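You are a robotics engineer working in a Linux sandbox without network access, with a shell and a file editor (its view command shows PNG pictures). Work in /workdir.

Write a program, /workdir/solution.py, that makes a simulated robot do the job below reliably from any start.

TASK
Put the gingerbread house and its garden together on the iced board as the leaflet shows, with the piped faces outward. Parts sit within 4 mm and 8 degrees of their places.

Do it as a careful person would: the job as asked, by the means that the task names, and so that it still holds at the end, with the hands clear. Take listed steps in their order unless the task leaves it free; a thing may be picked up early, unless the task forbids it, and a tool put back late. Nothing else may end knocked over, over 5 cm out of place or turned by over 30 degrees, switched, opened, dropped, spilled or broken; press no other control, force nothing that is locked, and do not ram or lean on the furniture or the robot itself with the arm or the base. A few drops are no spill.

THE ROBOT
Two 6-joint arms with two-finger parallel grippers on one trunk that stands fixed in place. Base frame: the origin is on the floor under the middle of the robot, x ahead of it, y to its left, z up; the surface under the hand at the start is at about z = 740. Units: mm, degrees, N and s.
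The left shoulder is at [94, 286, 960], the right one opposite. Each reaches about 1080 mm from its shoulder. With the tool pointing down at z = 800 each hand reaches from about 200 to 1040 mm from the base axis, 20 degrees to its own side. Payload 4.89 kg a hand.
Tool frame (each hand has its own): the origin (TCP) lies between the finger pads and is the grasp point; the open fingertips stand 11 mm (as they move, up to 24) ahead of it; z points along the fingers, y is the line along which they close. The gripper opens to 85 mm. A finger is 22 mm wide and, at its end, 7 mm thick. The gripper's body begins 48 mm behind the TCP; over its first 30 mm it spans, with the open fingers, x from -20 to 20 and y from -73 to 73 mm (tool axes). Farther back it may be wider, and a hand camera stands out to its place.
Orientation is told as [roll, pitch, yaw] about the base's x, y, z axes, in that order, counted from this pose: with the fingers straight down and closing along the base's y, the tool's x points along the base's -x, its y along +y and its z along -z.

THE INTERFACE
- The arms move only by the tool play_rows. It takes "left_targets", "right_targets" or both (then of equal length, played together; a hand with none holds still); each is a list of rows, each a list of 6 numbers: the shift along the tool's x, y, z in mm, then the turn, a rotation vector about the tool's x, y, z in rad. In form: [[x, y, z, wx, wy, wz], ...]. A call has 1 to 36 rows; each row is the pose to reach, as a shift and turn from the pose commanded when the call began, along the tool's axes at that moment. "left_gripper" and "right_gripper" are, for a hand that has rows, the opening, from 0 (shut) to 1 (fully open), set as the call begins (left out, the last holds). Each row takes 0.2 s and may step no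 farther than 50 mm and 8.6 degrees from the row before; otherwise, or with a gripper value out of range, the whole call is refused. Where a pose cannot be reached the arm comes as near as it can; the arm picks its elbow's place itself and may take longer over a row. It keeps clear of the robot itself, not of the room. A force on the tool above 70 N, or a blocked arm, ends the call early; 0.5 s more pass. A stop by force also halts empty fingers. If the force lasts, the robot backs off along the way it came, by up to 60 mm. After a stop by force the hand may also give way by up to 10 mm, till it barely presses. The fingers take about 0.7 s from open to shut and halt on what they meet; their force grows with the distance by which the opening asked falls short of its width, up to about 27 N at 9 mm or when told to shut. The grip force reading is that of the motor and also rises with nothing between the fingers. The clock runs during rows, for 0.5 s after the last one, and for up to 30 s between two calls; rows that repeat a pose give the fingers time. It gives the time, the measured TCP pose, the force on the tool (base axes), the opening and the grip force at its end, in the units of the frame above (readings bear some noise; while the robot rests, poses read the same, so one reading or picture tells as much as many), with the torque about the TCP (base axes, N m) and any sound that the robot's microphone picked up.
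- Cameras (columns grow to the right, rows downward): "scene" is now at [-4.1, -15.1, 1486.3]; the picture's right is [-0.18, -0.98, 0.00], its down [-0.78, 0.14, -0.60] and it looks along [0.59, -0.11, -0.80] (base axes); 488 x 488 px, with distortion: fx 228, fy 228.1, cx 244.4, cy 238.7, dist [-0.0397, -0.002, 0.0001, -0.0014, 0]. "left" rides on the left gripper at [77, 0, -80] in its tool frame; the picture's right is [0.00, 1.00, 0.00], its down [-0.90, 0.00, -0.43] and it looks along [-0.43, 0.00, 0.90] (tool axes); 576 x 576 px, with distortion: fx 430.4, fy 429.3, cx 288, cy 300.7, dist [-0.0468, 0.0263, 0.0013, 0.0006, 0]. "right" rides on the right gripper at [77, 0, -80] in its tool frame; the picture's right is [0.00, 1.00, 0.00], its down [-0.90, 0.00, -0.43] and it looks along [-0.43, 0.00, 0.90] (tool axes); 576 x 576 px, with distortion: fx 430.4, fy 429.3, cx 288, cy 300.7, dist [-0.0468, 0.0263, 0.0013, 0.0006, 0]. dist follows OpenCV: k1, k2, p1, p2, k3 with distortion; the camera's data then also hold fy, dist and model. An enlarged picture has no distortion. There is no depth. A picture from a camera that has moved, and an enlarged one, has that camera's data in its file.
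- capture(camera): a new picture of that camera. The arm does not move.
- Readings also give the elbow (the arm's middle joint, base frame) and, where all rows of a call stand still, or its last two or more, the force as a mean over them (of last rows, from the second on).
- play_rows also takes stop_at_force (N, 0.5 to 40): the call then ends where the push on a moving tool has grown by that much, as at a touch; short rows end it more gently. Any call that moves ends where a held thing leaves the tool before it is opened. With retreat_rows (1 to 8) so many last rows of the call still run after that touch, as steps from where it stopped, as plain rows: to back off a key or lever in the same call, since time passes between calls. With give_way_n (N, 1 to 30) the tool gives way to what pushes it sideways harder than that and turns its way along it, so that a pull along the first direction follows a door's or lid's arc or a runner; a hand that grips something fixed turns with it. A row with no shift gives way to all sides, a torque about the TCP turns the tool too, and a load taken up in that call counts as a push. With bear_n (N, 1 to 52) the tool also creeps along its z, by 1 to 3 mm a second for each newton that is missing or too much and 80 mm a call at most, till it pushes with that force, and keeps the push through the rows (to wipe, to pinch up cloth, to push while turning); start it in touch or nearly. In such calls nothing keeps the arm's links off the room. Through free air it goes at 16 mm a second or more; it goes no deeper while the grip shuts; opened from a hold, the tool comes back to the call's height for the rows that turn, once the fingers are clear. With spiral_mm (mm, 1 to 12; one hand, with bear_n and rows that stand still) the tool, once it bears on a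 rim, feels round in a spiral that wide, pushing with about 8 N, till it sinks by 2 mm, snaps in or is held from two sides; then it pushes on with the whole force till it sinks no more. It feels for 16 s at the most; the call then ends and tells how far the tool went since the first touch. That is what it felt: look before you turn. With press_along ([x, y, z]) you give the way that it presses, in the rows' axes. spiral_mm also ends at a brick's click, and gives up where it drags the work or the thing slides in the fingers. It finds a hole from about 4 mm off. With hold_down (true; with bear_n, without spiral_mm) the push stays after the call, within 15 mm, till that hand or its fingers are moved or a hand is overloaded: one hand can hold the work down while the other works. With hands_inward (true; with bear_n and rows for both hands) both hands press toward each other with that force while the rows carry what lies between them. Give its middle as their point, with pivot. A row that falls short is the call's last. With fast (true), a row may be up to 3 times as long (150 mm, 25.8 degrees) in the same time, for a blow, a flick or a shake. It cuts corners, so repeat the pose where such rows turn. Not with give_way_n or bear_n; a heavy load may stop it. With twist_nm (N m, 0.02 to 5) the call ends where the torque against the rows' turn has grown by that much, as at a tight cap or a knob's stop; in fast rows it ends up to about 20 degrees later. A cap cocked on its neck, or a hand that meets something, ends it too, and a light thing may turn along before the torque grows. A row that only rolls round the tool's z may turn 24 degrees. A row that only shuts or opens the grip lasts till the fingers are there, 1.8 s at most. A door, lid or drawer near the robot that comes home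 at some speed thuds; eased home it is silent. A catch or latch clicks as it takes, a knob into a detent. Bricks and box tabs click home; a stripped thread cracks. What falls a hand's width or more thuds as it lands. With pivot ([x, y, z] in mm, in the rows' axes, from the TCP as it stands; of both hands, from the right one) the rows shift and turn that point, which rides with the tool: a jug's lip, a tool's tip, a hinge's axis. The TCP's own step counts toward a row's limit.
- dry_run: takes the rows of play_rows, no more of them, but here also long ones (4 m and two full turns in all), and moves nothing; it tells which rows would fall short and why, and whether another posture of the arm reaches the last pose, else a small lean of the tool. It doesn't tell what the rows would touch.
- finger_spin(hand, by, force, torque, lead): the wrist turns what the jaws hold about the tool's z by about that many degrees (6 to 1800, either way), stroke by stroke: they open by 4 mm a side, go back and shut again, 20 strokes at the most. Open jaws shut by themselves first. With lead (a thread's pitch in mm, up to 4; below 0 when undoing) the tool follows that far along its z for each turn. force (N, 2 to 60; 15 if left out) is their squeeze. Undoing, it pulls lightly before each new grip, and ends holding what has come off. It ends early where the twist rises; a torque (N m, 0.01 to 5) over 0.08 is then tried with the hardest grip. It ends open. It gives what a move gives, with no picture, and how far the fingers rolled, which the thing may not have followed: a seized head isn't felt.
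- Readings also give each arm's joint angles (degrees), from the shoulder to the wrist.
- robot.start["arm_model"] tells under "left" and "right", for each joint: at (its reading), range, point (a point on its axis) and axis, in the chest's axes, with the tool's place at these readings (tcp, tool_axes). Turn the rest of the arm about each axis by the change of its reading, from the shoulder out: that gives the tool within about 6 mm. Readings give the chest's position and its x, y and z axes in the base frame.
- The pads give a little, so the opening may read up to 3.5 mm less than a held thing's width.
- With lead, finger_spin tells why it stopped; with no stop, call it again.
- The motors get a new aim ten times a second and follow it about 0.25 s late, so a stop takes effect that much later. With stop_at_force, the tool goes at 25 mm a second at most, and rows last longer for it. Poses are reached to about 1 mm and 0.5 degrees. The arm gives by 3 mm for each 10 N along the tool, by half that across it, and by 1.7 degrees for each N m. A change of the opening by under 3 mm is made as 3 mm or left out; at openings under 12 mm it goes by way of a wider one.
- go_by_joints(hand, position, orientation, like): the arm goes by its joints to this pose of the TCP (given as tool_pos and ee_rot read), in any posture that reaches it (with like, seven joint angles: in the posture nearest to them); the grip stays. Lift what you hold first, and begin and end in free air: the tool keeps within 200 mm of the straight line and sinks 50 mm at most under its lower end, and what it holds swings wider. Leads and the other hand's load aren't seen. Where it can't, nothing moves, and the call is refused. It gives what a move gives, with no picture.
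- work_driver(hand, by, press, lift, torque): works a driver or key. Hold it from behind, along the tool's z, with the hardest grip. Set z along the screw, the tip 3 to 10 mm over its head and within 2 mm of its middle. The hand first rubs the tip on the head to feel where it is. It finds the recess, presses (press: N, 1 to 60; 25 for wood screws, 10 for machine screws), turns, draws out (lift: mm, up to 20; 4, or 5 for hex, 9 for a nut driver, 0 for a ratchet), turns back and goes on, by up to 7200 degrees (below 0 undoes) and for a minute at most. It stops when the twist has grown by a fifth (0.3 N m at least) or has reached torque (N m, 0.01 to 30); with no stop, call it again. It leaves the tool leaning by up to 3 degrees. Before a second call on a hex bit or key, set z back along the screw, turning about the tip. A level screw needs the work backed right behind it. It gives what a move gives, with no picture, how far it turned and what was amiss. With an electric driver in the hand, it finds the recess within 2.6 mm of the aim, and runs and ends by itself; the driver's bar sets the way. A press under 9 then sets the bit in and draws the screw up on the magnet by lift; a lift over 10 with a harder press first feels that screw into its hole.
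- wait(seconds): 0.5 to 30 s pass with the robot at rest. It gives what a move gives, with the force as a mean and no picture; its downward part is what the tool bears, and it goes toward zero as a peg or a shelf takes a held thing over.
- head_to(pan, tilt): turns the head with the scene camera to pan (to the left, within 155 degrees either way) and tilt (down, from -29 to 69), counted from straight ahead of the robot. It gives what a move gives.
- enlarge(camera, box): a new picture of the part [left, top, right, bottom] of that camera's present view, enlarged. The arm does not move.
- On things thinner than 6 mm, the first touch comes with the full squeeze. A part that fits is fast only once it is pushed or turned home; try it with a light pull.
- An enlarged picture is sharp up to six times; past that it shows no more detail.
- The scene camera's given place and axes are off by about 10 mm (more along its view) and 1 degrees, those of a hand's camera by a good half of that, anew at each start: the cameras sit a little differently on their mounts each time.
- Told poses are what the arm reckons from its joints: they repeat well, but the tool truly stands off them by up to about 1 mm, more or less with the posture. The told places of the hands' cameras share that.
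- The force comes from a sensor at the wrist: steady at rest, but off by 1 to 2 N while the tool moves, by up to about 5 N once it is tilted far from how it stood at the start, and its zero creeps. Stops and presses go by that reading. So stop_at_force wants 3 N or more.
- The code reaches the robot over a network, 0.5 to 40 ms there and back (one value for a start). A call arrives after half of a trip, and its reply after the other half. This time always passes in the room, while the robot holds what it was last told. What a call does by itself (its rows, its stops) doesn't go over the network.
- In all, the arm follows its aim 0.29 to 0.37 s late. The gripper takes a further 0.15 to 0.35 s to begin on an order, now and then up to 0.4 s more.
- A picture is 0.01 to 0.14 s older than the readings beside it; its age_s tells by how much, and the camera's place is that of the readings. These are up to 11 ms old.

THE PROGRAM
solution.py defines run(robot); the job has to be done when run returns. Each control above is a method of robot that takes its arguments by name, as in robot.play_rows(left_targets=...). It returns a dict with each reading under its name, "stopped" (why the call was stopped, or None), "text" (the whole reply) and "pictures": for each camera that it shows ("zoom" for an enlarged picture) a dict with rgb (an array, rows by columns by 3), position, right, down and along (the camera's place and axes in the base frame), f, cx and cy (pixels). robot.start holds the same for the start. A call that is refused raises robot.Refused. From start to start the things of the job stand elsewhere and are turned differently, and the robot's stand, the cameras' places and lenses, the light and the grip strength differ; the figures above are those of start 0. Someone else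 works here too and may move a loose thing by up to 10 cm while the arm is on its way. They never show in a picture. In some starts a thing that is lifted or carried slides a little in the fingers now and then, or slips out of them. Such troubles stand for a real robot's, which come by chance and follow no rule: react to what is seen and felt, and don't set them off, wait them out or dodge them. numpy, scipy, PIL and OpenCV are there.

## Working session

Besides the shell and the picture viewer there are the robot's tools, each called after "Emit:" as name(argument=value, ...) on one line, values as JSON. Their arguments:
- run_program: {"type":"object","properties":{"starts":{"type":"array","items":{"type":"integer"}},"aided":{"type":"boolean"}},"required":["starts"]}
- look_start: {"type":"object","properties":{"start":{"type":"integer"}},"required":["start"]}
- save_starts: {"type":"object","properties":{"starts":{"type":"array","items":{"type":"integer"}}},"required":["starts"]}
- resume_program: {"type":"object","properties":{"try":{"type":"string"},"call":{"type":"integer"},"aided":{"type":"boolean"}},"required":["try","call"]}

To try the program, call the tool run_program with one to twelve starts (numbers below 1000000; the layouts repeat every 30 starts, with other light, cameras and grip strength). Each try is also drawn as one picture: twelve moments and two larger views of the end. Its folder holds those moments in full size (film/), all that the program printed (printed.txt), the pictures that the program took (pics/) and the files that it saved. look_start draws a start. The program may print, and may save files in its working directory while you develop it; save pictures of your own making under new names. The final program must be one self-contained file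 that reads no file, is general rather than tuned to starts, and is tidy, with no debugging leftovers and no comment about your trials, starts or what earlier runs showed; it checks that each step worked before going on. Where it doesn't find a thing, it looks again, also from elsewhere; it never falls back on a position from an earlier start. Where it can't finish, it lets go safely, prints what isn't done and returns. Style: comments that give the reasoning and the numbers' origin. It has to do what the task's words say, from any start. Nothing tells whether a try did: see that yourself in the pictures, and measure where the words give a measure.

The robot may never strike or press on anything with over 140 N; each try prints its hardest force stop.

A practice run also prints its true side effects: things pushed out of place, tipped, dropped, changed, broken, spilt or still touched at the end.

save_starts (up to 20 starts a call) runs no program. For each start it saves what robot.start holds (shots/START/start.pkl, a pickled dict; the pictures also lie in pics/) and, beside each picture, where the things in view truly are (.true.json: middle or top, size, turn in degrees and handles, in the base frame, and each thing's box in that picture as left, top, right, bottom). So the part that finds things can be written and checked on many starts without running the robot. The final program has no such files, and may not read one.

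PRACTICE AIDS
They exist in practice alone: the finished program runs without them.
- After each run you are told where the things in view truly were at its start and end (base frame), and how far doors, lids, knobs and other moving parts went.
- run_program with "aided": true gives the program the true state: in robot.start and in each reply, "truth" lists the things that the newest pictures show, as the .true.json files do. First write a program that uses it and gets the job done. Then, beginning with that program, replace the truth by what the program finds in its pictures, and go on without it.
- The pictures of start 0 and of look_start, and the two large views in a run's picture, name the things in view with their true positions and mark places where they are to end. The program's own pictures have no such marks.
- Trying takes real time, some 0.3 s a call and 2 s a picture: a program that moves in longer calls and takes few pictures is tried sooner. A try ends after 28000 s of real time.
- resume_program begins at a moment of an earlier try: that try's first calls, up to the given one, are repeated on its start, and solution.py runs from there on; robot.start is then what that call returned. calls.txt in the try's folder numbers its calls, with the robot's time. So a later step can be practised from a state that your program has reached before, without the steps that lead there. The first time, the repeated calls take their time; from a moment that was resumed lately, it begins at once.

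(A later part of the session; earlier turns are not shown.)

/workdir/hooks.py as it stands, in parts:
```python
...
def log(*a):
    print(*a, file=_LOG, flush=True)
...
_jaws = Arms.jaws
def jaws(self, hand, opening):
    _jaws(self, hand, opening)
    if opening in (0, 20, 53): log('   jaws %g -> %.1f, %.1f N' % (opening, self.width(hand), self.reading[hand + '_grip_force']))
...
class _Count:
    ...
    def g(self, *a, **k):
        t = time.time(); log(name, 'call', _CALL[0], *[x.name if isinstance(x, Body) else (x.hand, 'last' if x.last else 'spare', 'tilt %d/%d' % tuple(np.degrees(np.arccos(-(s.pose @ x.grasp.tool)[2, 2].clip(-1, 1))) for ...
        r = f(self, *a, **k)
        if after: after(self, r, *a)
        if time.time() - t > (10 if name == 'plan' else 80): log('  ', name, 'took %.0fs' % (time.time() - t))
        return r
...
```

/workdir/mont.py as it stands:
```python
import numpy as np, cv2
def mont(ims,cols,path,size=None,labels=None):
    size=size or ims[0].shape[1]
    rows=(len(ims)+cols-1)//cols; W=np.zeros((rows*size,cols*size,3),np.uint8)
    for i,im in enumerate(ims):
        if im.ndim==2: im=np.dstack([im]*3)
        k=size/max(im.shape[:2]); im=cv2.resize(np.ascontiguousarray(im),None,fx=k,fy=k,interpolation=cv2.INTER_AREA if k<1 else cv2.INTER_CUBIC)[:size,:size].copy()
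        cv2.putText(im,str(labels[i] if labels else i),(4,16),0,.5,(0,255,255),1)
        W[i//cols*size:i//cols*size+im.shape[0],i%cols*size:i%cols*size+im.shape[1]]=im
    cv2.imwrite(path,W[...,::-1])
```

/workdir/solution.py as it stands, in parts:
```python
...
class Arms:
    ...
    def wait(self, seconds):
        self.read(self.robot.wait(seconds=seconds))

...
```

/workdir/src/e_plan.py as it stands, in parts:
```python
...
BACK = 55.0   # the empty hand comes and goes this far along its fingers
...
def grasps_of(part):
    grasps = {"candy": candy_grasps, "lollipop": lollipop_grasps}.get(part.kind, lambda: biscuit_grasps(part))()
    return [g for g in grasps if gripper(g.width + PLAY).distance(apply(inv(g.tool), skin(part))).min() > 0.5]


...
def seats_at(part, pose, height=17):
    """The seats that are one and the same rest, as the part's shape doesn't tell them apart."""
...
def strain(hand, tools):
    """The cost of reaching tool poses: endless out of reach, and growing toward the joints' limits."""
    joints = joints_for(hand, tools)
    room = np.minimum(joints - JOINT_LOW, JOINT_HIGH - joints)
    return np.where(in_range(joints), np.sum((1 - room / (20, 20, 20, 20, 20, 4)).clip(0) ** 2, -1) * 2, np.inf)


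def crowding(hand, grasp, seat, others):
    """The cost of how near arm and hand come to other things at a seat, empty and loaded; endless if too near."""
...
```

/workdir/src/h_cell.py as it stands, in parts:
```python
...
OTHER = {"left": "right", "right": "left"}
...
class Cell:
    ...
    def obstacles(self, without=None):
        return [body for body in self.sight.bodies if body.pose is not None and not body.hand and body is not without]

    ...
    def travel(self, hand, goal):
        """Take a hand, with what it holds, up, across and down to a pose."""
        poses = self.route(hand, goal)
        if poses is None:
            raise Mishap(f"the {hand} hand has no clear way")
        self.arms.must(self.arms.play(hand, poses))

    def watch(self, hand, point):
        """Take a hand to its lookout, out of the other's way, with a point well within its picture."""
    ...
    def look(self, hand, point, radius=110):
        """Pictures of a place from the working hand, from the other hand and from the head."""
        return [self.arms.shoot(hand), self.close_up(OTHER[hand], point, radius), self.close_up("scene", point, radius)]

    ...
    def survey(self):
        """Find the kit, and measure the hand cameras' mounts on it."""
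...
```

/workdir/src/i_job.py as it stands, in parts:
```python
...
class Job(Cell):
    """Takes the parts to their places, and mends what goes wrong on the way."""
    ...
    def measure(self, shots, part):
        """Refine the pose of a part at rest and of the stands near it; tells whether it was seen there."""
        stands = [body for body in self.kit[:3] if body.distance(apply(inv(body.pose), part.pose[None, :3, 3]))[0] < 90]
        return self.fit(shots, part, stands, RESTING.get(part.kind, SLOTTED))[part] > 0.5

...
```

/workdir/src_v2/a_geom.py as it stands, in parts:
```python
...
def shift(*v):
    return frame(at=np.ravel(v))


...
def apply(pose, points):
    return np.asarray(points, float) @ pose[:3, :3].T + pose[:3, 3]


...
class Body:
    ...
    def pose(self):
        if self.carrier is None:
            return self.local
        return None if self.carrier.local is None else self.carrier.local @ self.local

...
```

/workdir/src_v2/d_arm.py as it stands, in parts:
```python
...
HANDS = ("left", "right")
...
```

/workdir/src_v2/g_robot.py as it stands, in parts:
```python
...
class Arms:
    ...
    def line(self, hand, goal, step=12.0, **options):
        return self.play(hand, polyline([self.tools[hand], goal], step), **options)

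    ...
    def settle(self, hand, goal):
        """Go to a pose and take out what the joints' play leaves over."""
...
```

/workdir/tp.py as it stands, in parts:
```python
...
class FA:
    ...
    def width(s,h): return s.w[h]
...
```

```bash
cd /workdir; cat src/h_cell.py
```

```text
# ----------------------------------------------------------- moving and looking
# One hand works while the other waits high at its own side and lends its camera. That second view matters:
# a hand's own camera sees the biscuit that it holds edge-on.

SIDE = {"left": 1, "right": -1}
OTHER = {"left": "right", "right": "left"}
AHEAD = 25.6  # a hand's camera looks this much farther ahead than its fingers point
# Spreads for Sight.fit.
STANDING = (3, 3, 0.5, 0, 0, 1)         # a rack or the board, near where it was last seen
SLOTTED = (2.5, 1, 0.4, 3, 0.4, 1)      # a biscuit, in the play of its slot
RESTING = {"candy": (3, 2, 2, 0, 2, 2), "roof": (2, 1, 1, 2, 1, 1)}
ASKANCE = (0.7, 0.7, 0.7, 0.12, 0.12, 0.12)  # a far camera, whose arm's errors show at that distance


def camera_at(place, azimuth, tilt):
    """The tool pose that puts its camera at a place, looking some degrees off straight down toward an azimuth."""
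    return shift(place) @ turn(Z, azimuth) @ turn(Y, AHEAD - tilt) @ frame(DOWN) @ shift(-CAMERA[:3, 3])


class Cell:
    """The robot and the kit as far as it is known, with the ways of moving among it and of seeing it."""

    def __init__(self, robot):
        self.arms = Arms(robot)
        self.board, self.racks = make_board(), [make_house_rack(), make_garden_rack()]
        self.kit = [self.board, *self.racks, make_leaflet()]
        self.parts = make_parts(*self.racks)
        self.sight = Sight(self.kit + self.parts)
        self.level = TABLE

    def obstacles(self, without=None):
        return [body for body in self.sight.bodies if body.pose is not None and not body.hand and body is not without]

    def load(self, hand):
        return next((part for part in self.parts if part.hand == hand), None)

    def limbs(self, hand, tool):
        """A gripper and its arm at a pose, as obstacles."""
        return [Body("gripper", gripper(round(self.arms.width(hand))).solids, pose=tool), arm_at(hand, tool)]

    def route(self, hand, goal):
        points, load = skin(gripper(round(self.arms.width(hand))))[::2], self.load(hand)
        if load:
            points = np.r_[points, apply(load.pose, skin(load))]
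        bodies = self.obstacles() + self.limbs(OTHER[hand], self.arms.tools[OTHER[hand]])
        return plan_route(hand, self.arms.tools[hand], goal, points, bodies)

    def travel(self, hand, goal):
        """Take a hand, with what it holds, up, across and down to a pose."""
        poses = self.route(hand, goal)
        if poses is None:
            raise Mishap(f"the {hand} hand has no clear way")
        self.arms.must(self.arms.play(hand, poses))

    def watch(self, hand, point):
        """Take a hand to its lookout, out of the other's way, with a point well within its picture."""
        place = np.array([450, 500 * SIDE[hand], 1330])
        ray = point - place
        now = self.arms.tools[hand] @ CAMERA
        if np.linalg.norm(now[:3, 3] - place) > 20 or unit(ray) @ now[:3, 2] < np.cos(np.radians(13)):
            tilt = np.degrees(np.arccos(-unit(ray)[2]))
            self.travel(hand, camera_at(place, np.clip(bearing(ray), -110, 110), min(tilt + 5, 60)))

    def close_up(self, camera, point, radius):
        """An enlarged picture of what lies within a radius of a point; six times is the most that is sharp."""
        lens = self.arms.lenses[camera]
        told = self.arms.tools[camera] @ self.arms.cameras[camera] if camera in HANDS else lens.told
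        seen = apply(inv(told @ self.sight.mounts[camera]), point)
        half = np.clip(radius * lens.f / seen[2], lens.size[0] / 12, lens.size[0] / 2 - 1)
        middle = lens.pixels(seen).clip(half, lens.size - half)
        return self.arms.shoot(camera, np.r_[middle - half, middle + half].round().tolist())

    def look(self, hand, point, radius=110):
        """Pictures of a place from the working hand, from the other hand and from the head."""
        return [self.arms.shoot(hand), self.close_up(OTHER[hand], point, radius), self.close_up("scene", point, radius)]

    def stand_under(self, pose):
        """The board or the rack that lies under a pose, if any."""
        return next((body for body in self.kit[:3]
                     if np.all(np.abs(apply(inv(body.pose), pose[:3, 3])[:2]) < body.half[:2])), None)

    def fit(self, shots, part, stands, spread, reaches=(16, 9, 4, 2), trust=3):
        """Fit a part and some stands, with what they carry; all but the first picture may be slightly askance.

        Returns the shares of the outlines that match.
        """
        cameras = {shot.camera: ASKANCE for shot in shots[1:]}
        free = {**{stand: STANDING for stand in stands}, **cameras}
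        bodies = [body for body in self.sight.bodies if body is not part and (body in free or body.carrier in free)]
        for stand in stands:  # each posture's own error in height mustn't add up
            stand.local[2, 3] = self.level
        mounts = dict(self.sight.mounts)
        if part.kind == "lollipop":
            shares = self.sight.fit(shots, bodies, free, reaches)
            shares[part] = fit_lollipop(self.sight, shots, part, cameras, trust)
        else:
            shares = self.sight.fit(shots, [part, *bodies], {part: spread, **free}, reaches)
        self.sight.mounts = mounts
        return shares

    def overviews(self):
        """Batches of pictures of the table from high above; each batch is from other places than the last."""
        batches = [[(560, 90, 0, 22), (600, 330, 0, 32), (450, 500, -50, 42)],
                   [(520, 450, 40, 32), (600, 200, -35, 10), (450, 500, -75, 25)],
                   [(640, 0, 20, 25), (500, 300, 90, 15), (450, 500, -20, 30)]]
        for batch in batches:
            shots = []
            for hand in HANDS:
                self.watch(OTHER[hand], np.array([750, 0, TABLE]))
                for x, y, azimuth, tilt in batch:
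                    self.travel(hand, camera_at((x, y * SIDE[hand], 1340), azimuth * SIDE[hand], tilt))
                    shots.append(self.arms.shoot(hand))
            yield shots

    def outlooks(self, hand, point, distance, bodies, room):
        """Poses with room round hand and arm, from which the hand's camera shows a point at a distance."""
        poses = [camera_at((0, 0, 0), azimuth, tilt)
                 for azimuth in range(-150, 151, 25) for tilt in (-10, 5, 20, 35, 50, 62)]
        poses = np.array([shift(point - apply(pose @ CAMERA, (0, -0.1 * distance, distance))) @ pose for pose in poses])
        return [pose for pose in poses[strain(hand, poses) < 1]
                if clearance(apply(pose, skin(gripper(85))), 0, bodies, room) >= room
                and arm_clearance(hand, joints_for(hand, pose[None]), bodies, room) >= room]

    def views(self, hand, point, distance, count):
        """Some outlooks on a point, with the wrist turned as differently as can be."""
        poses, chosen = self.outlooks(hand, point, distance, self.obstacles(), 40), [frame(DOWN)]
        while poses and len(chosen) <= count:
            chosen.append(max(poses, key=lambda pose: min(gap(pose, other)[1] for other in chosen)))
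        return sorted(chosen[1:], key=lambda pose: joints_for(hand, pose)[5])

    def peer(self, part, tool):
        """Bring the idle hand round from its lookout, if it can then see a part that is held at a pose much better."""
        idle, pose = OTHER[part.hand], tool @ part.pose
        bodies = self.obstacles() + self.limbs(part.hand, tool)
        points, middle = apply(pose, part.edges[::7, 0]), apply(pose, part.middle)
        own = unit(apply(tool, CAMERA[:3, 3]) - middle)

        def worth(outlook):
            """The share of the part in view, less where the view repeats the hand's own or takes a biscuit edge-on."""
            eye = apply(outlook, CAMERA[:3, 3])
            view, rays = unit(eye - middle), unit(points - eye)
            hit = np.min([body.cast(apply(inv(body.pose), eye), rays @ body.pose[:3, :3])[0] for body in bodies], 0)
            facing = 1 if part.kind in ("lollipop", "candy") else 0.3 + abs(view @ pose[:3, 1])
            return np.mean(hit > np.linalg.norm(points - eye, axis=1) - 1) * np.linalg.norm(cross(view, own)) * facing

        least = 2 * worth(self.arms.tools[idle])
        for outlook in sorted(self.outlooks(idle, middle, 400, bodies, 70), key=worth, reverse=True) if least < 0.8 else ():
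            poses = self.route(idle, outlook) if worth(outlook) > least else None
            if poses is not None:
                self.arms.must(self.arms.play(idle, poses))
                return

    def survey(self):
        """Find the kit, and measure the hand cameras' mounts on it."""
        for hand in HANDS:  # nothing is known yet, so the hands first rise clear of the table
            self.arms.must(self.arms.line(hand, shift(0, 0, max(1200 - self.arms.tools[hand][2, 3], 0))
                                          @ self.arms.tools[hand], 35))
        far = []
        for batch in self.overviews():
            far += batch
            if all([body.pose is not None or find_stand(self.sight, far, body) for body in self.kit]):
                break
        else:
            raise Mishap("the board, a rack or the leaflet is nowhere to be seen")
        near = []
        for hand in HANDS[::-1]:
            rack = min(self.racks, key=lambda body: np.linalg.norm(body.pose[:3, 3] - shoulder_of(hand)))
            self.watch(OTHER[hand], self.board.pose[:3, 3])
            for body, count in ((rack, 3), (self.board, 2)):
                for pose in self.views(hand, body.pose[:3, 3] + Z * 30, 330, count):
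                    self.travel(hand, pose)
                    near.append(self.arms.shoot(hand))
        free = {**{body: (5, 5, 0.3, 0, 0, 1) for body in self.kit}, **{hand: self.sight.doubts[hand] for hand in HANDS}}
        self.watch(HANDS[0], self.board.pose[:3, 3])
        self.sight.fit(far + near, self.obstacles(), free, (14, 8, 4, 2))
        for radius in (900, 400):  # the head's camera is first aimed roughly, on a wide picture
            head = [self.close_up("scene", self.board.pose[:3, 3], radius)]
            self.sight.fit(head, self.obstacles(), {"scene": self.sight.doubts["scene"]}, (14, 9, 6, 4, 2))
        self.sight.doubts = {}
        self.level = np.mean([body.pose[2, 3] for body in self.kit[:3]])
        for part in self.parts:
            if part.pose is None and not find_lollipop(self.sight, far + near, part, self.obstacles(part)):
                self.search(part)

    def search(self, part):
        """Look the whole table over again, for stands that have been moved and for a part, unless it is held."""
        shots = []
        for batch in self.overviews():
            shots += batch
            for body in self.kit:
                pose, seen = body.pose, [other for other in self.obstacles(part) if body in (other, other.carrier)]
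                shares = self.sight.fit(shots, seen, {body: (3, 3, 0, 0, 0, 1)})
                if np.mean(list(shares.values())) < 0.55 and not find_stand(self.sight, shots, body):
                    body.set(pose)
            if part.hand or self.find(part, shots):
                return
        raise Lost(f"the {part.name} is nowhere to be seen")

    def find(self, part, shots):
        if part.kind == "lollipop":
            return find_lollipop(self.sight, shots, part, self.obstacles(part))
        # The outline doesn't tell which way the piped face looks, but a part that fell back can't have turned round.
        rests = [rest[0].pose for rest in spare_rests(part, self.racks, self.obstacles(part), [])]
        poses = [pose for pose in (*rests, self.board.pose @ part.place) if pose[:, 1] @ part.pose[:, 1] > 0]
        poses.sort(key=lambda pose: gap(pose, part.pose)[0])
        found = find_among(self.sight, shots, part, [part.pose, *poses[:3]])
        part.set(part.pose, self.stand_under(part.pose))
        return found
```

```bash
cd /workdir; cat src/i_job.py; cat hooks.py; cat sh.sh; cat build.py
```

```text
# --------------------------------------------------------------------- the job

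TOUCH = 5.0  # N; well above the force reading's error, and harmless to a biscuit


class Job(Cell):
    """Takes the parts to their places, and mends what goes wrong on the way."""

    def __init__(self, robot):
        super().__init__(robot)
        self.shunned, self.done = [], []

    def measure(self, shots, part):
        """Refine the pose of a part at rest and of the stands near it; tells whether it was seen there."""
        stands = [body for body in self.kit[:3] if body.distance(apply(inv(body.pose), part.pose[None, :3, 3]))[0] < 90]
        return self.fit(shots, part, stands, RESTING.get(part.kind, SLOTTED))[part] > 0.5

    def holds(self, hand, grasp):
        """Empty jaws close to the opening asked; on a part, the pads give by up to 3.5 mm."""
        return max(grasp.width - 3.6, grasp.shut + 0.7) < self.arms.width(hand) < grasp.width + 1.5

    def withdraw(self, hand, grasp):
        self.arms.jaws(hand, grasp.width + PLAY)
        self.arms.must(self.arms.line(hand, self.arms.tools[hand] @ shift(0, 0, -BACK), 6))

    def take(self, part, move):
        """Go to a part, look at it once more, grip it and lift it free."""
        hand, grasp, arms = move.hand, move.grasp, self.arms
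        part.set(move.take.pose, part.carrier)
        arms.jaws(hand, grasp.width + PLAY)
        self.travel(hand, part.pose @ grasp.tool @ shift(0, 0, -BACK))
        if not self.measure(self.look(hand, apply(part.pose, part.middle)), part):
            raise Lost(f"the {part.name} isn't where it was")
        if part.astray(part.pose, move.take.pose) > 2:
            raise Mishap(f"the {part.name} lies differently")
        # On a lollipop, only the ball's place matters to the fingers.
        tool = frame((move.take.pose if part.kind == "lollipop" else part.pose)[:3, :3], part.pose[:3, 3]) @ grasp.tool
        arms.must(arms.line(hand, tool @ shift(0, 0, -40)))
        if arms.line(hand, tool, 5, stop_at_force=TOUCH):
            arms.line(hand, tool @ shift(0, 0, -BACK), 6)
            raise Lost(f"the fingers met something on their way to the {part.name}")
        arms.settle(hand, tool)
        arms.jaws(hand, grasp.shut)
        if not self.holds(hand, grasp):
            self.withdraw(hand, grasp)
            raise Lost(f"the fingers didn't get the {part.name}")
        held = inv(arms.tools[hand]) @ part.pose
        pivot = np.zeros(3) if part.kind == "lollipop" else apply(inv(held), (0, 0, 12)) * (1, 0, 1)
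        part.set(shift(0, -apply(held, pivot)[1], 0) @ held, hand=hand, pivot=pivot)  # the jaws centre it
        part.grasp, tool = grasp, arms.tools[hand]
        arms.must(arms.play(hand, polyline([tool, *(shift(v) @ tool for v in move.take.way)], 8)))
        if part.kind == "lollipop" and not lolls(part, move.put.pose):  # its stick is harder to see over the board
            self.sight_in(part, None, apply(arms.tools[hand] @ part.pose, part.middle), True)

    def sight_in(self, part, stand, point, touched=False):
        """Look at a held part and at the stand that it is to go on, and refine the poses of both."""
        if not self.holds(part.hand, part.grasp):
            raise Lost(f"the {part.name} has slipped out")
        shots = self.look(part.hand, point, 60 + part.radius * 0.7)
        start = part.local
        across = np.abs(start[1, :3])  # between the pads it can only slide along them, and turn about this axis
        shares = self.fit(shots, part, [stand] if stand else [], (*1 - 0.3 * across, 0.6, 0.6, 0.6), trust=2 if touched else 4)
        share = shares.pop(part)
        if share < 0.8 and part.kind != "lollipop":  # perhaps it has slid
            close, part.local = part.local, start
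            wide = self.fit(shots, part, [], (*8 - 7.5 * across, *0.5 + 8 * across), (45, 28, 16, 9, 4, 2))[part]
            if wide > share + 0.08:
                share = wide
            else:
                part.local = close
        if share < 0.35 or max(shares.values(), default=1) < 0.5:
            raise Lost(f"the {part.name} or its seat isn't where it should be")

    def lay(self, part, move):
        """Lay a held lollipop on its side. It settles by itself, so only the fingers have to be in the right place."""
        tool = move.put.pose @ part.grasp.tool
        self.travel(move.hand, shift(move.put.way[-1]) @ tool)
        self.arms.line(move.hand, tool, 2.5, stop_at_force=TOUCH)
        part.set(move.put.pose, self.stand_under(move.put.pose))
        self.withdraw(move.hand, part.grasp)

    def put(self, part, move):
        """Carry a held part to a seat, set it in by sight and touch, and let it go."""
        hand, arms, way = move.hand, self.arms, move.put.way
        stand, lollipop = self.stand_under(move.put.pose), part.kind == "lollipop"
        seat = Body("seat", part.solids)
        seat.set(move.put.pose, stand)

        def tool(offset=np.zeros(3)):
            return shift(offset) @ seat.pose @ inv(part.pose)

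        def look(touched=False):
            self.sight_in(part, stand, apply(seat.pose, part.middle) + way[0] / 2, touched)

        def seated():
            """A stick that has missed its hole ends 13 mm or more away; in the hole, its tip can only be guessed."""
            foot = Z * part.corners[:, 2].min()
            off = apply(arms.tools[hand] @ part.pose, foot) - apply(seat.pose, foot)
            return off[2] < (5 if lollipop else 2.5) and np.linalg.norm(off[:2]) < (7 if lollipop else 4)

        def approach(offsets):
            distance, angle = gap(part.hold().tool, move.grasp.tool)
            now = move.put._replace(pose=seat.pose)
            if (distance > 4 or angle > 5) and np.isinf(crowding(hand, part.hold(), now, self.obstacles())):
                raise Mishap(f"the {part.name} has slid in the fingers")
            if len(offsets):
                arms.must(arms.play(hand, polyline([arms.tools[hand], *map(tool, offsets)], 8)))
            arms.settle(hand, tool(way[0]))

        def back_out(offsets):
            now = arms.tools[hand]
            ends = [shift(*v[:2], max(tool(v)[2, 3] - now[2, 3], 0)) @ now for v in offsets]
            arms.play(hand, polyline([now, *ends], 8))

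        self.travel(hand, tool(way[-1]))
        self.peer(part, tool(way[0]))
        look()
        try:
            approach(way[::-1])
            for attempt in range(4):
                look(attempt > 0)
                approach([])
                arms.line(hand, tool(), 2.5, stop_at_force=TOUCH)
                if lollipop:  # so lightly held, it may have given way unfelt
                    look(True)
                elif attempt and not seated():
                    arms.feel_in(hand)
                if seated():
                    break
                back_out(way[:1])
            else:
                raise Mishap(f"the {part.name} doesn't go into its seat")
        except Mishap:
            back_out(way)
            raise
        # Once let go, a roof or the candy stick sinks into its place.
        sinks = move.last and part.kind in ("roof", "candy")
        part.set(self.board.pose @ part.place if sinks else arms.tools[hand] @ part.pose, stand)
        self.withdraw(hand, part.grasp)

    def astray(self, part):
        place = self.board.pose @ part.place
        if part.kind == "lollipop":  # it leans in the play of its hole, and nowhere else could its ball stand so high
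            return np.linalg.norm((part.pose - place)[:3, 3] / (8, 8, 3))
        return part.astray(part.pose, place)

    def check(self, part, move):
        """Measure a part that has been let go, and from further sides if there is any doubt."""
        point, start = apply(part.pose, part.middle), part.local
        shots = self.look(move.hand, point)
        if self.measure(shots, part) and (not move.last or self.astray(part) < 0.75):
            return
        self.watch(OTHER[move.hand], point)
        for pose in self.views(move.hand, point, 260, 3):
            self.travel(move.hand, pose)
            shots.insert(0, self.arms.shoot(move.hand))
        part.local = start
        if not self.measure(shots, part):
            raise Lost(f"the {part.name} isn't where it was let go")

    def plan(self, part, others, at_first=None):
        spares = spare_rests(part, self.racks, others + (at_first or []), open_spots(self.kit))
        return plan_moves(part, final_seats(part, self.board.pose @ part.place), spares, others, self.shunned, at_first)

    def make(self, part, move):
        """Make a move. After a mishap, find out how things stand, so that the next move can be planned from there."""
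        hand, seat, lost = move.hand, move.take, False
        try:
            if not part.hand:
                self.watch(OTHER[hand], seat.pose[:3, 3])
                self.take(part, move)
            seat = move.put
            self.watch(OTHER[hand], seat.pose[:3, 3])
            (self.lay if lolls(part, seat.pose) else self.put)(part, move)
            self.check(part, move)
        except Mishap as mishap:
            print(f"Trying again, as {mishap}.")
            self.shunned.append((hand, seat.pose @ move.grasp.tool))
            lost = isinstance(mishap, Lost)
        self.watch(OTHER[hand], seat.pose[:3, 3])
        if part.hand:
            self.arms.wait(1.5)  # till the jaws have closed on nothing, if the part is gone
            if not self.holds(hand, part.grasp):
                part.set(self.arms.tools[hand] @ part.pose)
                self.withdraw(hand, part.grasp)
                lost = True
        if lost:
            self.search(part)

    def clear_lollipops(self):
        """Move a lollipop to a spare rest beforehand, if the house will stand in the way of taking it."""
        for i, part in enumerate(self.parts):
            built = [Body(other.name, other.solids, pose=self.board.pose @ other.place) for other in self.parts[:i]]
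            built += self.kit + self.parts[i + 1:]
            for _ in range(4 if part.kind == "lollipop" else 0):
                late = np.inf if part.hand else self.plan(part, built)[0]
                early, moves = self.plan(part, built, self.obstacles(part)) if late > 25 else (np.inf, [])
                if early + 3 >= late:
                    break
                self.make(part, moves[0])
            if part.hand:
                raise Mishap(f"there is no rest for the {part.name}")

    def build(self):
        for part in self.parts:
            for _ in range(8):
                moves = self.plan(part, self.obstacles(part))[1]
                if not moves:
                    break
                self.make(part, moves[0])
                if not part.hand and self.astray(part) < 1:
                    self.done.append(part)
                    break
            if part.hand or self.astray(part) > 2:  # if it is only a little off, the next parts can still follow
                raise Mishap(f"the {part.name} can't be brought to its place")

    def leave(self):
        """Set down what is still held, and take both hands up and away."""
        for hand in HANDS:
            part = self.load(hand)
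            if part:
                above = shift(open_spots(self.kit)[0] + Z * 200) @ frame(self.arms.tools[hand][:3, :3])
                self.travel(hand, above)
                self.arms.line(hand, shift(0, 0, -190) @ above, 5, stop_at_force=TOUCH)
                part.set(self.arms.tools[hand] @ part.pose)
                self.withdraw(hand, part.grasp)
            self.watch(hand, np.array([750, 0, TABLE]))


def run(robot):
    job = Job(robot)
    for steps in ((job.survey, job.clear_lollipops, job.build), (job.leave,)):
        try:
            for step in steps:
                step()
        except (Mishap, robot.Refused) as trouble:
            print(f"Stopped, as {trouble}.")
    missing = [part.name for part in job.parts if part not in job.done]
    print("Not in place: " + ", ".join(missing) + "." if missing else "The house and its garden are together.")


# ---- dev hooks
import pickle, time, traceback, os
np.set_printoptions(suppress=True, precision=2, linewidth=170)
_LOG = open('log.txt', 'w'); _N = [0]; _ROBOT = [None]; _JOB = [None]; _SHOTS = {}; _TRUTH = [None]
def log(*a):
    print(*a, file=_LOG, flush=True)
def _deg(p): return to_step(p) * [1, 1, 1, 57.3, 57.3, 57.3]
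def _state(S): return dict(mounts=dict(S.mounts), bodies={b.name: (b.local, b.carrier.name if b.carrier else None, b.hand) for b in S.bodies})
_shoot = Arms.shoot
def shoot(self, camera, box=None):
    s = _shoot(self, camera, box); s.n = len(_SHOTS); _SHOTS[s.n] = 1
    pickle.dump(dict(camera=camera, told=s.told, f=s.f, centre=s.centre, rgb=s.rgb.clip(0, 255).round().astype('u1'), tools=s.tools, w={h: self.width(h) for h in HANDS}, truth=_TRUTH[0]), open('s%03d.pkl' % s.n, 'wb'))
    return s
Arms.shoot = shoot
_fit = Sight.fit
def fit(self, shots, bodies, free, reaches=(10, 6, 3, 2)):
    if not _JOB[0] or self is not _JOB[0].sight or self.doubts and len(bodies) < 9: return _fit(self, shots, bodies, free, reaches)
    a = _state(self); r = _fit(self, shots, bodies, free, reaches); b = _state(self); _N[0] += 1
    pickle.dump(dict(before=a, after=b, shots=[s.n for s in shots], bodies=[x.name for x in bodies], free={getattr(k, 'name', k): v for k, v in free.items()}, reaches=reaches), open('f%03d.pkl' % _N[0], 'wb'))
    log('   fit', _N[0], [s.n for s in shots][:3], *['%s %s %.2f;' % (k.name, _deg(inv(a['bodies'][k.name][0]) @ k.local).round(1), r.get(k, -1)) for k in free if not isinstance(k, str)], 'max %.2f' % max([v for k, v in r.items() if not k.hand] or [0]))
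    return r
Sight.fit = fit
_read = Arms.read
_CALL = [0]
def read(self, reply):
    r = _read(self, reply)
    if r: log('   STOP call', _CALL[0], r[:130], reply['left_ft_force'], reply['right_ft_force'])
    if reply.get('sound'): log('   SOUND', reply['sound'])
    return r
Arms.read = read
_jaws = Arms.jaws
def jaws(self, hand, opening):
    _jaws(self, hand, opening)
    if opening in (0, 20, 53): log('   jaws %g -> %.1f, %.1f N' % (opening, self.width(hand), self.reading[hand + '_grip_force']))
Arms.jaws = jaws
class _Count:
    def __init__(s, r): s.r = r; s.start = r.start; s.Refused = r.Refused
    def __getattr__(s, k):
        def f(**kw):
            _CALL[0] += 1; r = getattr(s.r, k)(**kw); _TRUTH[0] = r.get('truth'); return r
        return f
def _wrap(cls, name, after=None):
    f = getattr(cls, name)
    def g(self, *a, **k):
        t = time.time(); log(name, 'call', _CALL[0], *[x.name if isinstance(x, Body) else (x.hand, 'last' if x.last else 'spare', 'tilt %d/%d' % tuple(np.degrees(np.arccos(-(s.pose @ x.grasp.tool)[2, 2].clip(-1, 1))) for s in (x.take, x.put))) if isinstance(x, Move) else x if isinstance(x, str) else '' for x in a])
        r = f(self, *a, **k)
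        if after: after(self, r, *a)
        if time.time() - t > (10 if name == 'plan' else 80): log('  ', name, 'took %.0fs' % (time.time() - t))
        return r
    setattr(cls, name, g)
def _placed(job, r, part, move):
    if move.last: log('   => off', _deg(inv(job.board.pose @ part.place) @ part.pose).round(1), '%.2f' % job.astray(part))
def _surveyed(job, r):
    log('   mounts', *[_deg(job.sight.mounts[h]) for h in HANDS]); log('  ', *['%s %s %.1f;' % (b.name, b.pose[:3, 3].round(1), bearing(b.pose[:3, 0])) for b in job.kit + job.parts[-2:] if b.pose is not None])
_wrap(Job, 'take', lambda j, r, p, m: log('   width %.1f force %.1f' % (j.arms.width(m.hand), j.arms.reading[m.hand + '_grip_force'])))
_wrap(Job, 'put'); _wrap(Job, 'lay'); _wrap(Job, 'peer', lambda j, r, p, t: log('   idle at', j.arms.tools[OTHER[p.hand]][:3, 3].round())); _wrap(Job, 'check', _placed); _wrap(Job, 'search', lambda j, r, p: _surveyed(j, r)); _wrap(Job, 'plan', lambda j, r, *a: log('   cost %.1f moves %d' % (r[0], len(r[1])))); _wrap(Job, 'survey', _surveyed); _wrap(Arms, 'feel_in', lambda a, r, h: log('   ', str(a.reading['stopped'])[:200]))
_init = Job.__init__
def init(self, robot):
    _init(self, robot); _JOB[0] = self
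Job.__init__ = init
_minit = Mishap.__init__
def minit(self, *a):
    log('MISHAP call', _CALL[0], *a); Exception.__init__(self, *a)
Mishap.__init__ = minit
_run = run
def run(robot):
    t = time.time()
    try: _run(_Count(robot))
    except Exception: log(traceback.format_exc()[-900:]); print(traceback.format_exc()[-190:])
    log('real %.0fs' % (time.time() - t))
#!/bin/bash
# sh.sh RUN FROMPATTERN : compact log
awk -v p="$2" '$0~p{f=1} f' runs/*$1/log.txt | sed 's/the force on the tool changed by as much as was asked.*/touch/; s/; the commanded.*//; s/stopped in //; s/ lollipop//g; s/  */ /g; s/\[ /[/g; s/-0\. /0 /g; s/\. / /g; s/\.\]/]/g' | grep -v -E "^ mounts|^peer|^ idle|^ width|fit [0-9]+ \[[0-9, ]*\] max|fit [0-9]+ \[[0-9, ]*\] (house rack|garden rack|leaflet|board)" | sed -E 's/^ fit ([0-9]+) \[([0-9]+)[^]]*\]/ f\1 s\2/; s/ max [0-9.]+//; s/^ board.*(red \[)/ \1/' | cut -c1-${3:-150}
import sys,glob
fs=sorted(glob.glob('/workdir/src/*.py'))
args=sys.argv[1:]
if args and args[0].startswith('-'):
    fs=[f for f in fs if f.split('/')[-1][0]<=args[0][1]];args=args[1:]
open('/workdir/solution.py','w').write(''.join(open(f).read() for f in fs+args))
```

```bash
cd /workdir; cat exp4.py; ls runs | tail -25; grep -h "jaws 0" runs/023*16/log.txt runs/023*13/log.txt; head -30 runs/023*16/log.txt | cut -c1-200; head -60 runs/023*16/calls.txt | tail -20 | cut -c1-200
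```

```text
def restore(robot, r):
    for c in('left','right','scene'): robot.start['pictures'][c]=robot.capture(camera=c)['pictures'][c]
    job=Job(robot)
    f=pickle.load(open(r,'rb'))['after'];B={b.name:b for b in job.sight.bodies};job.sight.mounts=dict(f['mounts']);job.sight.doubts={}
    for k,(l,c,h) in f['bodies'].items(): B[k].local,B[k].carrier,B[k].hand=l,B.get(c),h
    return job
019_start1
019_start2
019_start3
020_start0
021_start0
022_start0
022_start1
022_start19
022_start28
022_start4
022_start5
022_start7
022_start8
023_start10
023_start11
023_start12
023_start13
023_start14
023_start15
023_start16
023_start17
023_start18
023_start20
023_start6
023_start9
   jaws 0 -> 5.2, 36.2 N
   jaws 0 -> 5.2, 36.7 N
   jaws 0 -> 5.2, 36.3 N
   jaws 0 -> 4.7, 35.9 N
   jaws 0 -> 4.4, 35.0 N
   jaws 0 -> 3.9, 36.1 N
   jaws 0 -> 9.6, 39.2 N
   jaws 0 -> 6.0, 37.2 N
   jaws 0 -> 6.0, 37.2 N
   jaws 0 -> 4.7, 35.9 N
   jaws 0 -> 6.0, 21.5 N
   jaws 0 -> 6.3, 21.8 N
   jaws 0 -> 6.0, 22.0 N
   jaws 0 -> 6.3, 21.8 N
   jaws 0 -> 6.0, 22.4 N
   jaws 0 -> 6.0, 21.6 N
   jaws 0 -> 9.9, 23.2 N
   jaws 0 -> 6.9, 22.9 N
   jaws 0 -> 6.9, 22.3 N
   jaws 0 -> 6.9, 22.9 N
   jaws 0 -> 6.0, 22.1 N
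survey call 0
   fit 1 [0, 1, 2] board [-0.8  0.3 -0.5  0.   0.  -0. ] 0.74; house rack [ 0.2  0.6 -0.6  0.   0.   0.1] 0.96; garden rack [-0.5  0.4 -0.7  0.   0.  -0.1] 0.92; leaflet [-0.1  0.7  2.3  0.   0.  -0.1
   fit 2 [16] max 1.00
   fit 3 [17] max 1.00
   fit 4 [0, 1, 2] red lollipop [ 0.  -0.1  0.2 -0.5  1.1  0. ] 0.96; max 0.96
   fit 5 [0, 1, 2] yellow lollipop [-0.   0.   0.   0.6  0.1 -0. ] 0.97; max 0.97
   mounts [-3.07  4.45 -9.14 -0.45 -0.22  0.33] [-3.1  -0.11 -4.2   0.37  0.65 -0.42]
   board [ 764.2 -181.3  739.5] 92.2; house rack [ 767.2 -453.7  739.4] 111.8; garden rack [784.1  89.7 739.3] 98.3; leaflet [ 477.6 -150.1  742.3] 96.8; red lollipop [940.9 -79.  750.6] 14.1; yellow 
   survey took 245s
plan call 48 red lollipop 
   cost 12.5 moves 2
plan call 48 yellow lollipop 
   cost 15.8 moves 2
   plan took 10s
plan call 48 right wall 
   cost 0.9 moves 1
take call 48 right wall ('right', 'last', 'tilt 0/0')
   fit 6 [18, 19, 20] right wall [ 0.5 -0.2 -0.1 -0.2 -0.1  0.2] 0.92; house rack [-0.5  0.4  0.1  0.   0.  -0.1] 0.98; max 0.98
   jaws 0 -> 5.2, 36.2 N
   width 5.2 force 35.9
put call 58 right wall ('right', 'last', 'tilt 0/0')
peer call 59 right wall 
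   idle at [ 495.  403. 1303.]
   fit 7 [21, 22, 23] right wall [-0.4  1.   0.4  0.1  0.2 -1.3] 0.67; board [-1.  -0.6  0.1  0.   0.   0.1] 0.78; max 0.78
   fit 8 [21, 22, 23] right wall [-4.3  1.5 -3.   0.8  0.5 -0.5] 0.69; max 0.00
   fit 9 [24, 25, 26] right wall [-0.1  0.3 -0.1  0.2  0.  -0.2] 0.64; board [-0.1 -0.   0.3  0.   0.  -0.1] 0.77; max 0.77
   fit 10 [24, 25, 26] right wall [-3.7  1.2 -4.   0.8  0.3  0.6] 0.68; max 0.00
check call 75 right wall ('right', 'last', 'tilt 0/0')
   fit 11 [27, 28, 29] right wall [ 0.   0.7 -0.4  1.6 -0.1  1.4] 0.61; board [-0.2 -0.5 -0.2  0.   0.   0. ] 0.77; max 0.77
   => off [-0.3  1.  -0.3  1.8 -0.1  1.6] 0.30
41 106.4 s capture
42 111.9 s play_rows
43 116.0 s play_rows
44 116.0 s capture
45 121.5 s play_rows
46 123.0 s play_rows
47 128.5 s enlarge
48 129.1 s enlarge
49 146.2 s play_rows
50 151.3 s play_rows
51 151.3 s capture
52 151.3 s enlarge
53 151.3 s enlarge
54 153.0 s play_rows
55 155.7 s play_rows
56 156.8 s play_rows
57 158.5 s play_rows
58 160.6 s play_rows
59 164.9 s play_rows
60 164.9 s capture
```

```bash
cd /workdir; for r in runs/023*; do echo $r; grep -h "jaws 0" $r/log.txt | sed 's/ *jaws 0 -> //' | tr '\n' ';'; echo; done; cat dev.py | head -60; cat tl.py; cat te.py
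```

```text
runs/023_start10
6.5, 23.9 N;6.0, 23.9 N;6.5, 24.5 N;6.5, 24.8 N;6.0, 24.1 N;6.0, 23.9 N;9.6, 24.9 N;6.8, 24.7 N;6.8, 24.7 N;6.5, 24.6 N;
runs/023_start11
5.1, 29.0 N;4.8, 28.8 N;4.8, 28.3 N;5.7, 29.2 N;6.3, 30.1 N;6.0, 29.8 N;9.6, 31.1 N;6.0, 29.9 N;6.9, 30.7 N;5.1, 28.7 N;
runs/023_start12
5.6, 24.9 N;5.6, 24.8 N;6.4, 25.3 N;6.4, 25.8 N;6.0, 25.7 N;6.4, 26.4 N;9.6, 26.9 N;6.8, 26.6 N;6.4, 26.4 N;6.4, 26.0 N;6.4, 26.4 N;
runs/023_start13
6.0, 21.5 N;6.3, 21.8 N;6.0, 22.0 N;6.3, 21.8 N;6.0, 22.4 N;6.0, 21.6 N;9.9, 23.2 N;6.9, 22.9 N;6.9, 22.3 N;6.9, 22.9 N;6.0, 22.1 N;
runs/023_start14
5.2, 33.0 N;4.5, 32.6 N;5.9, 34.4 N;5.9, 34.5 N;5.6, 33.8 N;4.9, 33.5 N;9.4, 35.6 N;6.3, 35.0 N;6.3, 35.1 N;5.6, 34.3 N;
runs/023_start15
5.7, 32.0 N;6.1, 32.1 N;5.7, 32.1 N;5.2, 32.0 N;5.2, 31.8 N;5.2, 32.1 N;9.7, 34.5 N;5.2, 31.6 N;5.7, 32.6 N;6.1, 32.2 N;
runs/023_start16
5.2, 36.2 N;5.2, 36.7 N;5.2, 36.3 N;4.7, 35.9 N;4.4, 35.0 N;3.9, 36.1 N;9.6, 39.2 N;6.0, 37.2 N;6.0, 37.2 N;4.7, 35.9 N;
runs/023_start17
5.6, 33.7 N;5.2, 33.9 N;5.6, 34.2 N;5.6, 34.0 N;4.8, 33.4 N;5.2, 33.8 N;10.0, 36.2 N;5.6, 34.1 N;5.6, 34.5 N;4.8, 33.2 N;
runs/023_start18
5.2, 37.2 N;
runs/023_start20
5.5, 28.8 N;5.1, 29.0 N;5.5, 28.9 N;5.5, 28.8 N;5.1, 29.0 N;5.1, 29.5 N;9.7, 31.1 N;6.8, 30.5 N;6.5, 29.9 N;5.5, 28.9 N;
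runs/023_start6
5.9, 34.5 N;5.7, 34.1 N;5.7, 34.3 N;5.7, 33.8 N;5.7, 34.6 N;5.1, 34.0 N;10.0, 36.1 N;5.9, 34.3 N;5.9, 34.5 N;5.1, 33.8 N;
runs/023_start9
5.2, 33.4 N;5.2, 33.2 N;5.6, 35.1 N;6.0, 34.2 N;5.6, 34.8 N;6.0, 34.7 N;10.0, 35.5 N;6.0, 34.2 N;5.6, 34.1 N;
import glob,pickle,os,sys,json,time
for _f in sorted(glob.glob('/workdir/src/*.py')): exec(compile(open(_f).read(),_f,'exec'))
from mont import mont
np.set_printoptions(suppress=True,precision=2,linewidth=170)
def draw(sight,shot,bodies=None,scale=2,reach=2,gam=.8,box=None):
    box=np.array(box if box is not None else [0,0,*shot.size])
    im=cv2.resize((255*(shot.rgb.clip(0,255)/255)**gam).astype('u1')[box[1]:box[3],box[0]:box[2]],None,fx=scale,fy=scale,interpolation=cv2.INTER_CUBIC)
    for b in sight.bodies if bodies is None else bodies:
        if b.pose is None or not len(b.edges): continue
        o=sight.outline(shot,b);p=o[0];t,f=sight.match(shot,b,o,reach);px=shot.pixels(apply(sight.seen_from(shot,b),p))
        for a,ok in zip(px,f):
            c=tuple(int(v) for v in ((a-box[:2]+.5)*scale-.5)*16);cv2.circle(im,c,12,(0,255,255) if ok else (255,0,255),-1,cv2.LINE_AA,4)
    return im
def unpack(d):
    s=Shot.__new__(Shot);s.camera=d['camera'];s.told=d['told'];s.f=d['f'];s.centre=d['centre'];s.rgb=d['rgb'].astype('f4');s.size=np.array(s.rgb.shape[1::-1]);s.tools=d['tools']
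    w=d['w'] if isinstance(d['w'],dict) else dict(left=85,right=85);s.limbs=[b for h in HANDS for b in (gripper(min(round(w[h]),85),h),arm_at(h,s.tools[h]))]
    return s
def survey(s):
    return [unpack(d) for d in pickle.load(open(sorted(glob.glob(f'/workdir/runs/*_start{s}/survey.pkl'))[-1],'rb'))]
def truth(s):
    T={}
    for c in('scene','left','right'):
        for t in json.load(open(f'/workdir/shots/{s%30}/pics/000_{c}.true.json'))['things']: T[t['name'],tuple(t['centre'])]=t
    return list(T.values())
def world(s):
    T=truth(s);P=lambda t:shift(*t['centre'][:2],740)@turn(Z,t['yaw'])
    K=board,A,B,leaf=[make_board(),make_house_rack(),make_garden_rack(),make_leaflet()];PARTS=make_parts(A,B)
    board.set(P([t for t in T if t['name'][:4]=='iced'][0]))
    l=[t for t in T if t['name']=='leaflet'];leaf.set(P(l[0] if l else dict(centre=[980,-53],yaw=-141)))
    A.set(P([t for t in T if t['name']=='door gable'][0])@shift(0,-30,0))
    a,b=[[t for t in T if t['name'].startswith(k)][0] for k in('tall','short')]
    B.set(P(dict(centre=(np.array(a['centre'])+b['centre'])/2,yaw=a['yaw'])))
    for p in PARTS[-2:]:
        t=[t for t in T if t['name']==p.name]
        if t: t=t[0];p.truth=t;p.set(shift(t['centre'])@turn(Z,t['yaw']-90)@turn(Y,t['tilt'])@shift(0,0,30-11.5))
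    return K,PARTS
SV=[2,10,22,26,6,19,28,24,27,9]

def rundir(r): return sorted(glob.glob('/workdir/runs/*'+str(r)))[-1]
def getshot(r,n): return unpack(pickle.load(open(rundir(r)+'/s%03d.pkl'%n,'rb')))
def getfit(r,n,when='after'):
    f=pickle.load(open(rundir(r)+'/f%03d.pkl'%n,'rb'))
    K=[make_board(),make_house_rack(),make_garden_rack(),make_leaflet()];S=Sight(K+make_parts(*K[1:3]));B={b.name:b for b in S.bodies}
    S.mounts=dict(f[when]['mounts']);S.doubts={}
    for k,(l,c,h) in f[when]['bodies'].items(): B[k].local,B[k].carrier,B[k].hand=l,B.get(c),h
    return S,B,[getshot(r,i) for i in f['shots']],f
def deg(p): return to_step(p)*[1,1,1,57.3,57.3,57.3]
# tl.py: refit all logged lollipop fits; montage crops
from dev import *
def cases(runs):
    for r in runs:
        L=open(rundir(r)+'/log.txt').read().splitlines();last=None
        for l in L:
            w=l.split()
            if w and w[0]=='fit' and 'lollipop' in l:
                n=int(w[1]);f=pickle.load(open(rundir(r)+'/f%03d.pkl'%n,'rb'))
                if len(f['shots'])==3 and f['shots']!=last: yield r,n,f['bodies'][0]
                last=f['shots']
def refit(r,n,name):
    S,B,sh,f=getfit(r,n-1,'after');p=B[name];old=getfit(r,n,'after')[1][name].pose;p0=p.pose
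    q=fit_lollipop(S,sh,p,{k.camera:ASKANCE for k in sh[1:]},3)
    ang=lambda a,b:np.degrees(np.arccos(min(1,a[:3,2]@b[:3,2])))
    return S,p,sh,q,ang(p.pose,p0),ang(p.pose,old)
def crop(S,k,b,size):
    px=k.pixels(apply(S.seen_from(k,b),b.corners));c=(px.min(0)+px.max(0))/2;r=min(max(px.max(0)-px.min(0))*.5+50,k.size[0]/2);c=c.clip(r,k.size[0]-r);box=np.r_[c-r,c+r].astype(int)
    return draw(S,k,[b],size/(box[2]-box[0]),box=box)
if __name__=='__main__':
    ims=[];lab=[]
    for r,n,name in cases(sys.argv[2:]):
        S,p,sh,q,a0,a1=refit(r,n,name);print(r,n,'H' if p.hand else '-','%.2f moved %.1f vs old %.1f'%(q,a0,a1),flush=True)
        if a1>float(sys.argv[1]):
            for k in sh: ims.append(crop(S,k,p,200));lab.append('%s/%d'%(r[9:],n))
    mont(ims,9,'pics/a.png',200,lab)
# te.py [new] runs: lollipop fit errors against truth
from tl import *
def tru(r,f,name):
    for n in f['shots']:
        for t in pickle.load(open(rundir(r)+'/s%03d.pkl'%n,'rb'))['truth'] or []:
            if t['name']==name: return t
def err(p,k,t):
    pose=k.tools[p.hand]@p.pose if p.hand else p.pose
    return np.linalg.norm(apply(pose,(0,0,-18.5))-t['centre']),np.degrees(np.arccos(pose[2,2]))-t['tilt']
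if __name__=='__main__':
  for r in sys.argv[1:]:
    out=[]
    for _,n,name in cases([r]):
        S,B,sh,f=getfit(r,n);t=tru(r,f,name);p=B[name]
        if t is None: out.append('%d?'%n);continue
        e,a=err(p,sh[0],t);out.append('%s%d%s:%.0f/%+.0f(%d)%s'%(name[0],n,'H' if p.hand else '',e,a,t['tilt'],'!' if e>2.7 or abs(a)>6 else ''))
    print(r,*out,flush=True)
```

```bash
cd /workdir; cat > exp7.py <<'EOF'
def run(robot):
    def j(o):
        r = robot.play_rows(right_targets=[[0.0]*6]*3, right_gripper=o/85)
        return r['right_gripper_width'], r['right_grip_force'], r['t']
    print(robot.start['right_tool_pos'], robot.start['right_gripper_width'])
    for o in (7, 6.5, 6, 5.5, 5, 4.5, 4, 3, 2, 1):
        a = j(o); r = robot.wait(seconds=2)
        print(o, a, r['right_gripper_width'], r['right_grip_force'])
        j(16)
    r = robot.play_rows(right_targets=[[0,0,-30,0,0,0],[0,0,-60,0,0,0],[0,0,-60,0,0,0]])
    for o in (7, 6, 5, 4, 3, 2, 0):
        a = j(o); r = robot.wait(seconds=2)
        print('empty', o, a, r['right_gripper_width'], r['right_grip_force'])
        j(16)
EOF
cp exp7.py solution.py
```

```text
(no output)
```

Emit:
resume_program(try="023_start16", call=56)

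```text
start 16: the program ran to its end; ended at 259 s after 52 calls; force stops 0; side effects: none; picture: runs/024_start16/film.png
truly, at the start (base frame, mm): iced cake board middle [764.0, -181.0, 755.0], turned 92.0 degrees; gingerbread wall middle [850.0, -420.0, 785.0], turned 112.0 degrees; door gable middle [739.0, -465.0, 812.0], turned 112.0 degrees; gingerbread roof middle [725.0, 81.0, 797.0], turned 98.0 degrees; gingerbread wall middle [795.0, -442.0, 785.0], turned 112.0 degrees; window gable middle [683.0, -487.0, 812.0], turned 112.0 degrees; gingerbread roof middle [665.0, 72.0, 797.0], turned 98.0 degrees; tall tree biscuit middle [794.0, 20.0, 794.0], turned 98.0 degrees; short tree biscuit middle [774.0, 159.0, 780.0], turned 98.0 degrees; gingerbread fence middle [784.0, 89.0, 768.0], turned 98.0 degrees; red lollipop middle [946.0, -97.0, 748.0], turned -161.0 degrees; yellow lollipop middle [759.0, -9.0, 754.0], turned 1.0 degrees; candy stick middle [898.0, 106.0, 765.0], turned 98.0 degrees; leaflet middle [478.0, -150.0, 873.0], turned 97.0 degrees; biscuit rack middle [784.0, 89.0, 752.0], turned 98.0 degrees; biscuit rack middle [767.0, -453.0, 751.0], turned 112.0 degrees
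truly, at the end (base frame, mm): iced cake board middle [764.0, -181.0, 755.0], turned 92.0 degrees; gingerbread wall middle [851.0, -420.0, 785.0], turned 112.0 degrees; door gable middle [739.0, -465.0, 812.0], turned 112.0 degrees; gingerbread roof middle [725.0, 81.0, 797.0], turned 98.0 degrees; gingerbread wall middle [795.0, -442.0, 785.0], turned 112.0 degrees; window gable middle [683.0, -487.0, 812.0], turned 112.0 degrees; gingerbread roof middle [665.0, 72.0, 797.0], turned 98.0 degrees; tall tree biscuit middle [794.0, 20.0, 794.0], turned 98.0 degrees; short tree biscuit middle [774.0, 159.0, 780.0], turned 98.0 degrees; red lollipop middle [946.0, -97.0, 748.0], turned -161.0 degrees; yellow lollipop middle [759.0, -9.0, 754.0], turned 1.0 degrees; candy stick middle [898.0, 106.0, 765.0], turned 98.0 degrees; biscuit rack middle [767.0, -453.0, 751.0], turned 112.0 degrees
[850.6, -420.6, 811.5] 15.6
7 (7.3, 0.1, 158.5) 7.3 0.1
6.5 (6.8, 0.9, 164.4) 6.8 0.8
6 (6.8, 3.8, 170.2) 6.8 3.1
5.5 (6.8, 4.9, 176.1) 6.8 4.5
5 (6.8, 5.5, 182.0) 6.8 4.8
4.5 (6.8, 5.5, 187.8) 6.8 5.8
4 (5.2, 33.7, 194.6) 5.2 33.6
3 (5.2, 13.2, 200.4) 5.2 14.0
2 (5.2, 13.0, 206.3) 5.2 13.8
1 (5.2, 36.1, 212.2) 5.2 35.9
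empty 7 (6.0, 0.2, 219.3) 6.0 0.1
empty 6 (6.0, 0.0, 225.0) 6.0 0.0
empty 5 (3.9, 0.1, 230.8) 3.9 0.0
empty 4 (3.9, 0.0, 236.7) 3.9 0.0
empty 3 (2.3, 0.1, 242.8) 2.3 0.0
empty 2 (2.3, 0.0, 248.7) 2.3 0.0
empty 0 (0.0, 31.6, 254.5) 0.0 31.5
```

```bash
cd /workdir; cat > exp7.py <<'EOF'

def run(robot):
    job = Job(robot); job.survey(); arms = job.arms
    plans = [(5.5, 5, 4.5, 4), (5, 3.5), (4.5, 3), (4, 4, 4), (5, 5, 5, 2.5), (3.5, 3.5), (3, 3)]
    for part, asks in zip([p for p in job.parts if p.kind in ('wall', 'gable', 'roof', 'tree')], plans):
        others = job.obstacles(part)
        seat = seats_at(part, part.pose)[0]
        best = min(((g.cost + strain(h, seat.pose @ g.tool), h, g) for h in HANDS for g in grasps_of(part)), key=lambda e: e[0])
        c = sorted(((g.cost + strain(h, seat.pose @ g.tool), h, g) for h in HANDS for g in grasps_of(part)), key=lambda e: e[0])
        _, hand, grasp = next(e for e in c if np.isfinite(crowding(e[1], e[2], seat, others)))
        job.watch(OTHER[hand], part.pose[:3, 3]); arms.jaws(hand, 16)
        job.travel(hand, part.pose @ grasp.tool @ shift(0, 0, -BACK))
        job.measure(job.look(hand, apply(part.pose, part.middle)), part)
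        tool = part.pose @ grasp.tool
        arms.line(hand, tool, 5); arms.settle(hand, tool)
        out = []
        for ask in asks:
            f0 = np.array(arms.reading[hand + '_ft_force'])
            _jaws(arms, hand, ask); s = '%g: %.1f/%.1fN' % (ask, arms.width(hand), arms.reading[hand + '_grip_force'])
            if arms.reading[hand + '_grip_force'] < 20:
                arms.line(hand, shift(0, 0, -5) @ tool, 1, stop_at_force=20)
                s += ' push %.1f' % (arms.reading[hand + '_ft_force'][2] - f0[2])
            out.append(s)
            _jaws(arms, hand, 16); arms.settle(hand, tool)
        log('EXP', part.name, *out)
        arms.line(hand, tool @ shift(0, 0, -BACK), 6)
EOF
python3 build.py hooks.py exp7.py
```

```text
(no output)
```

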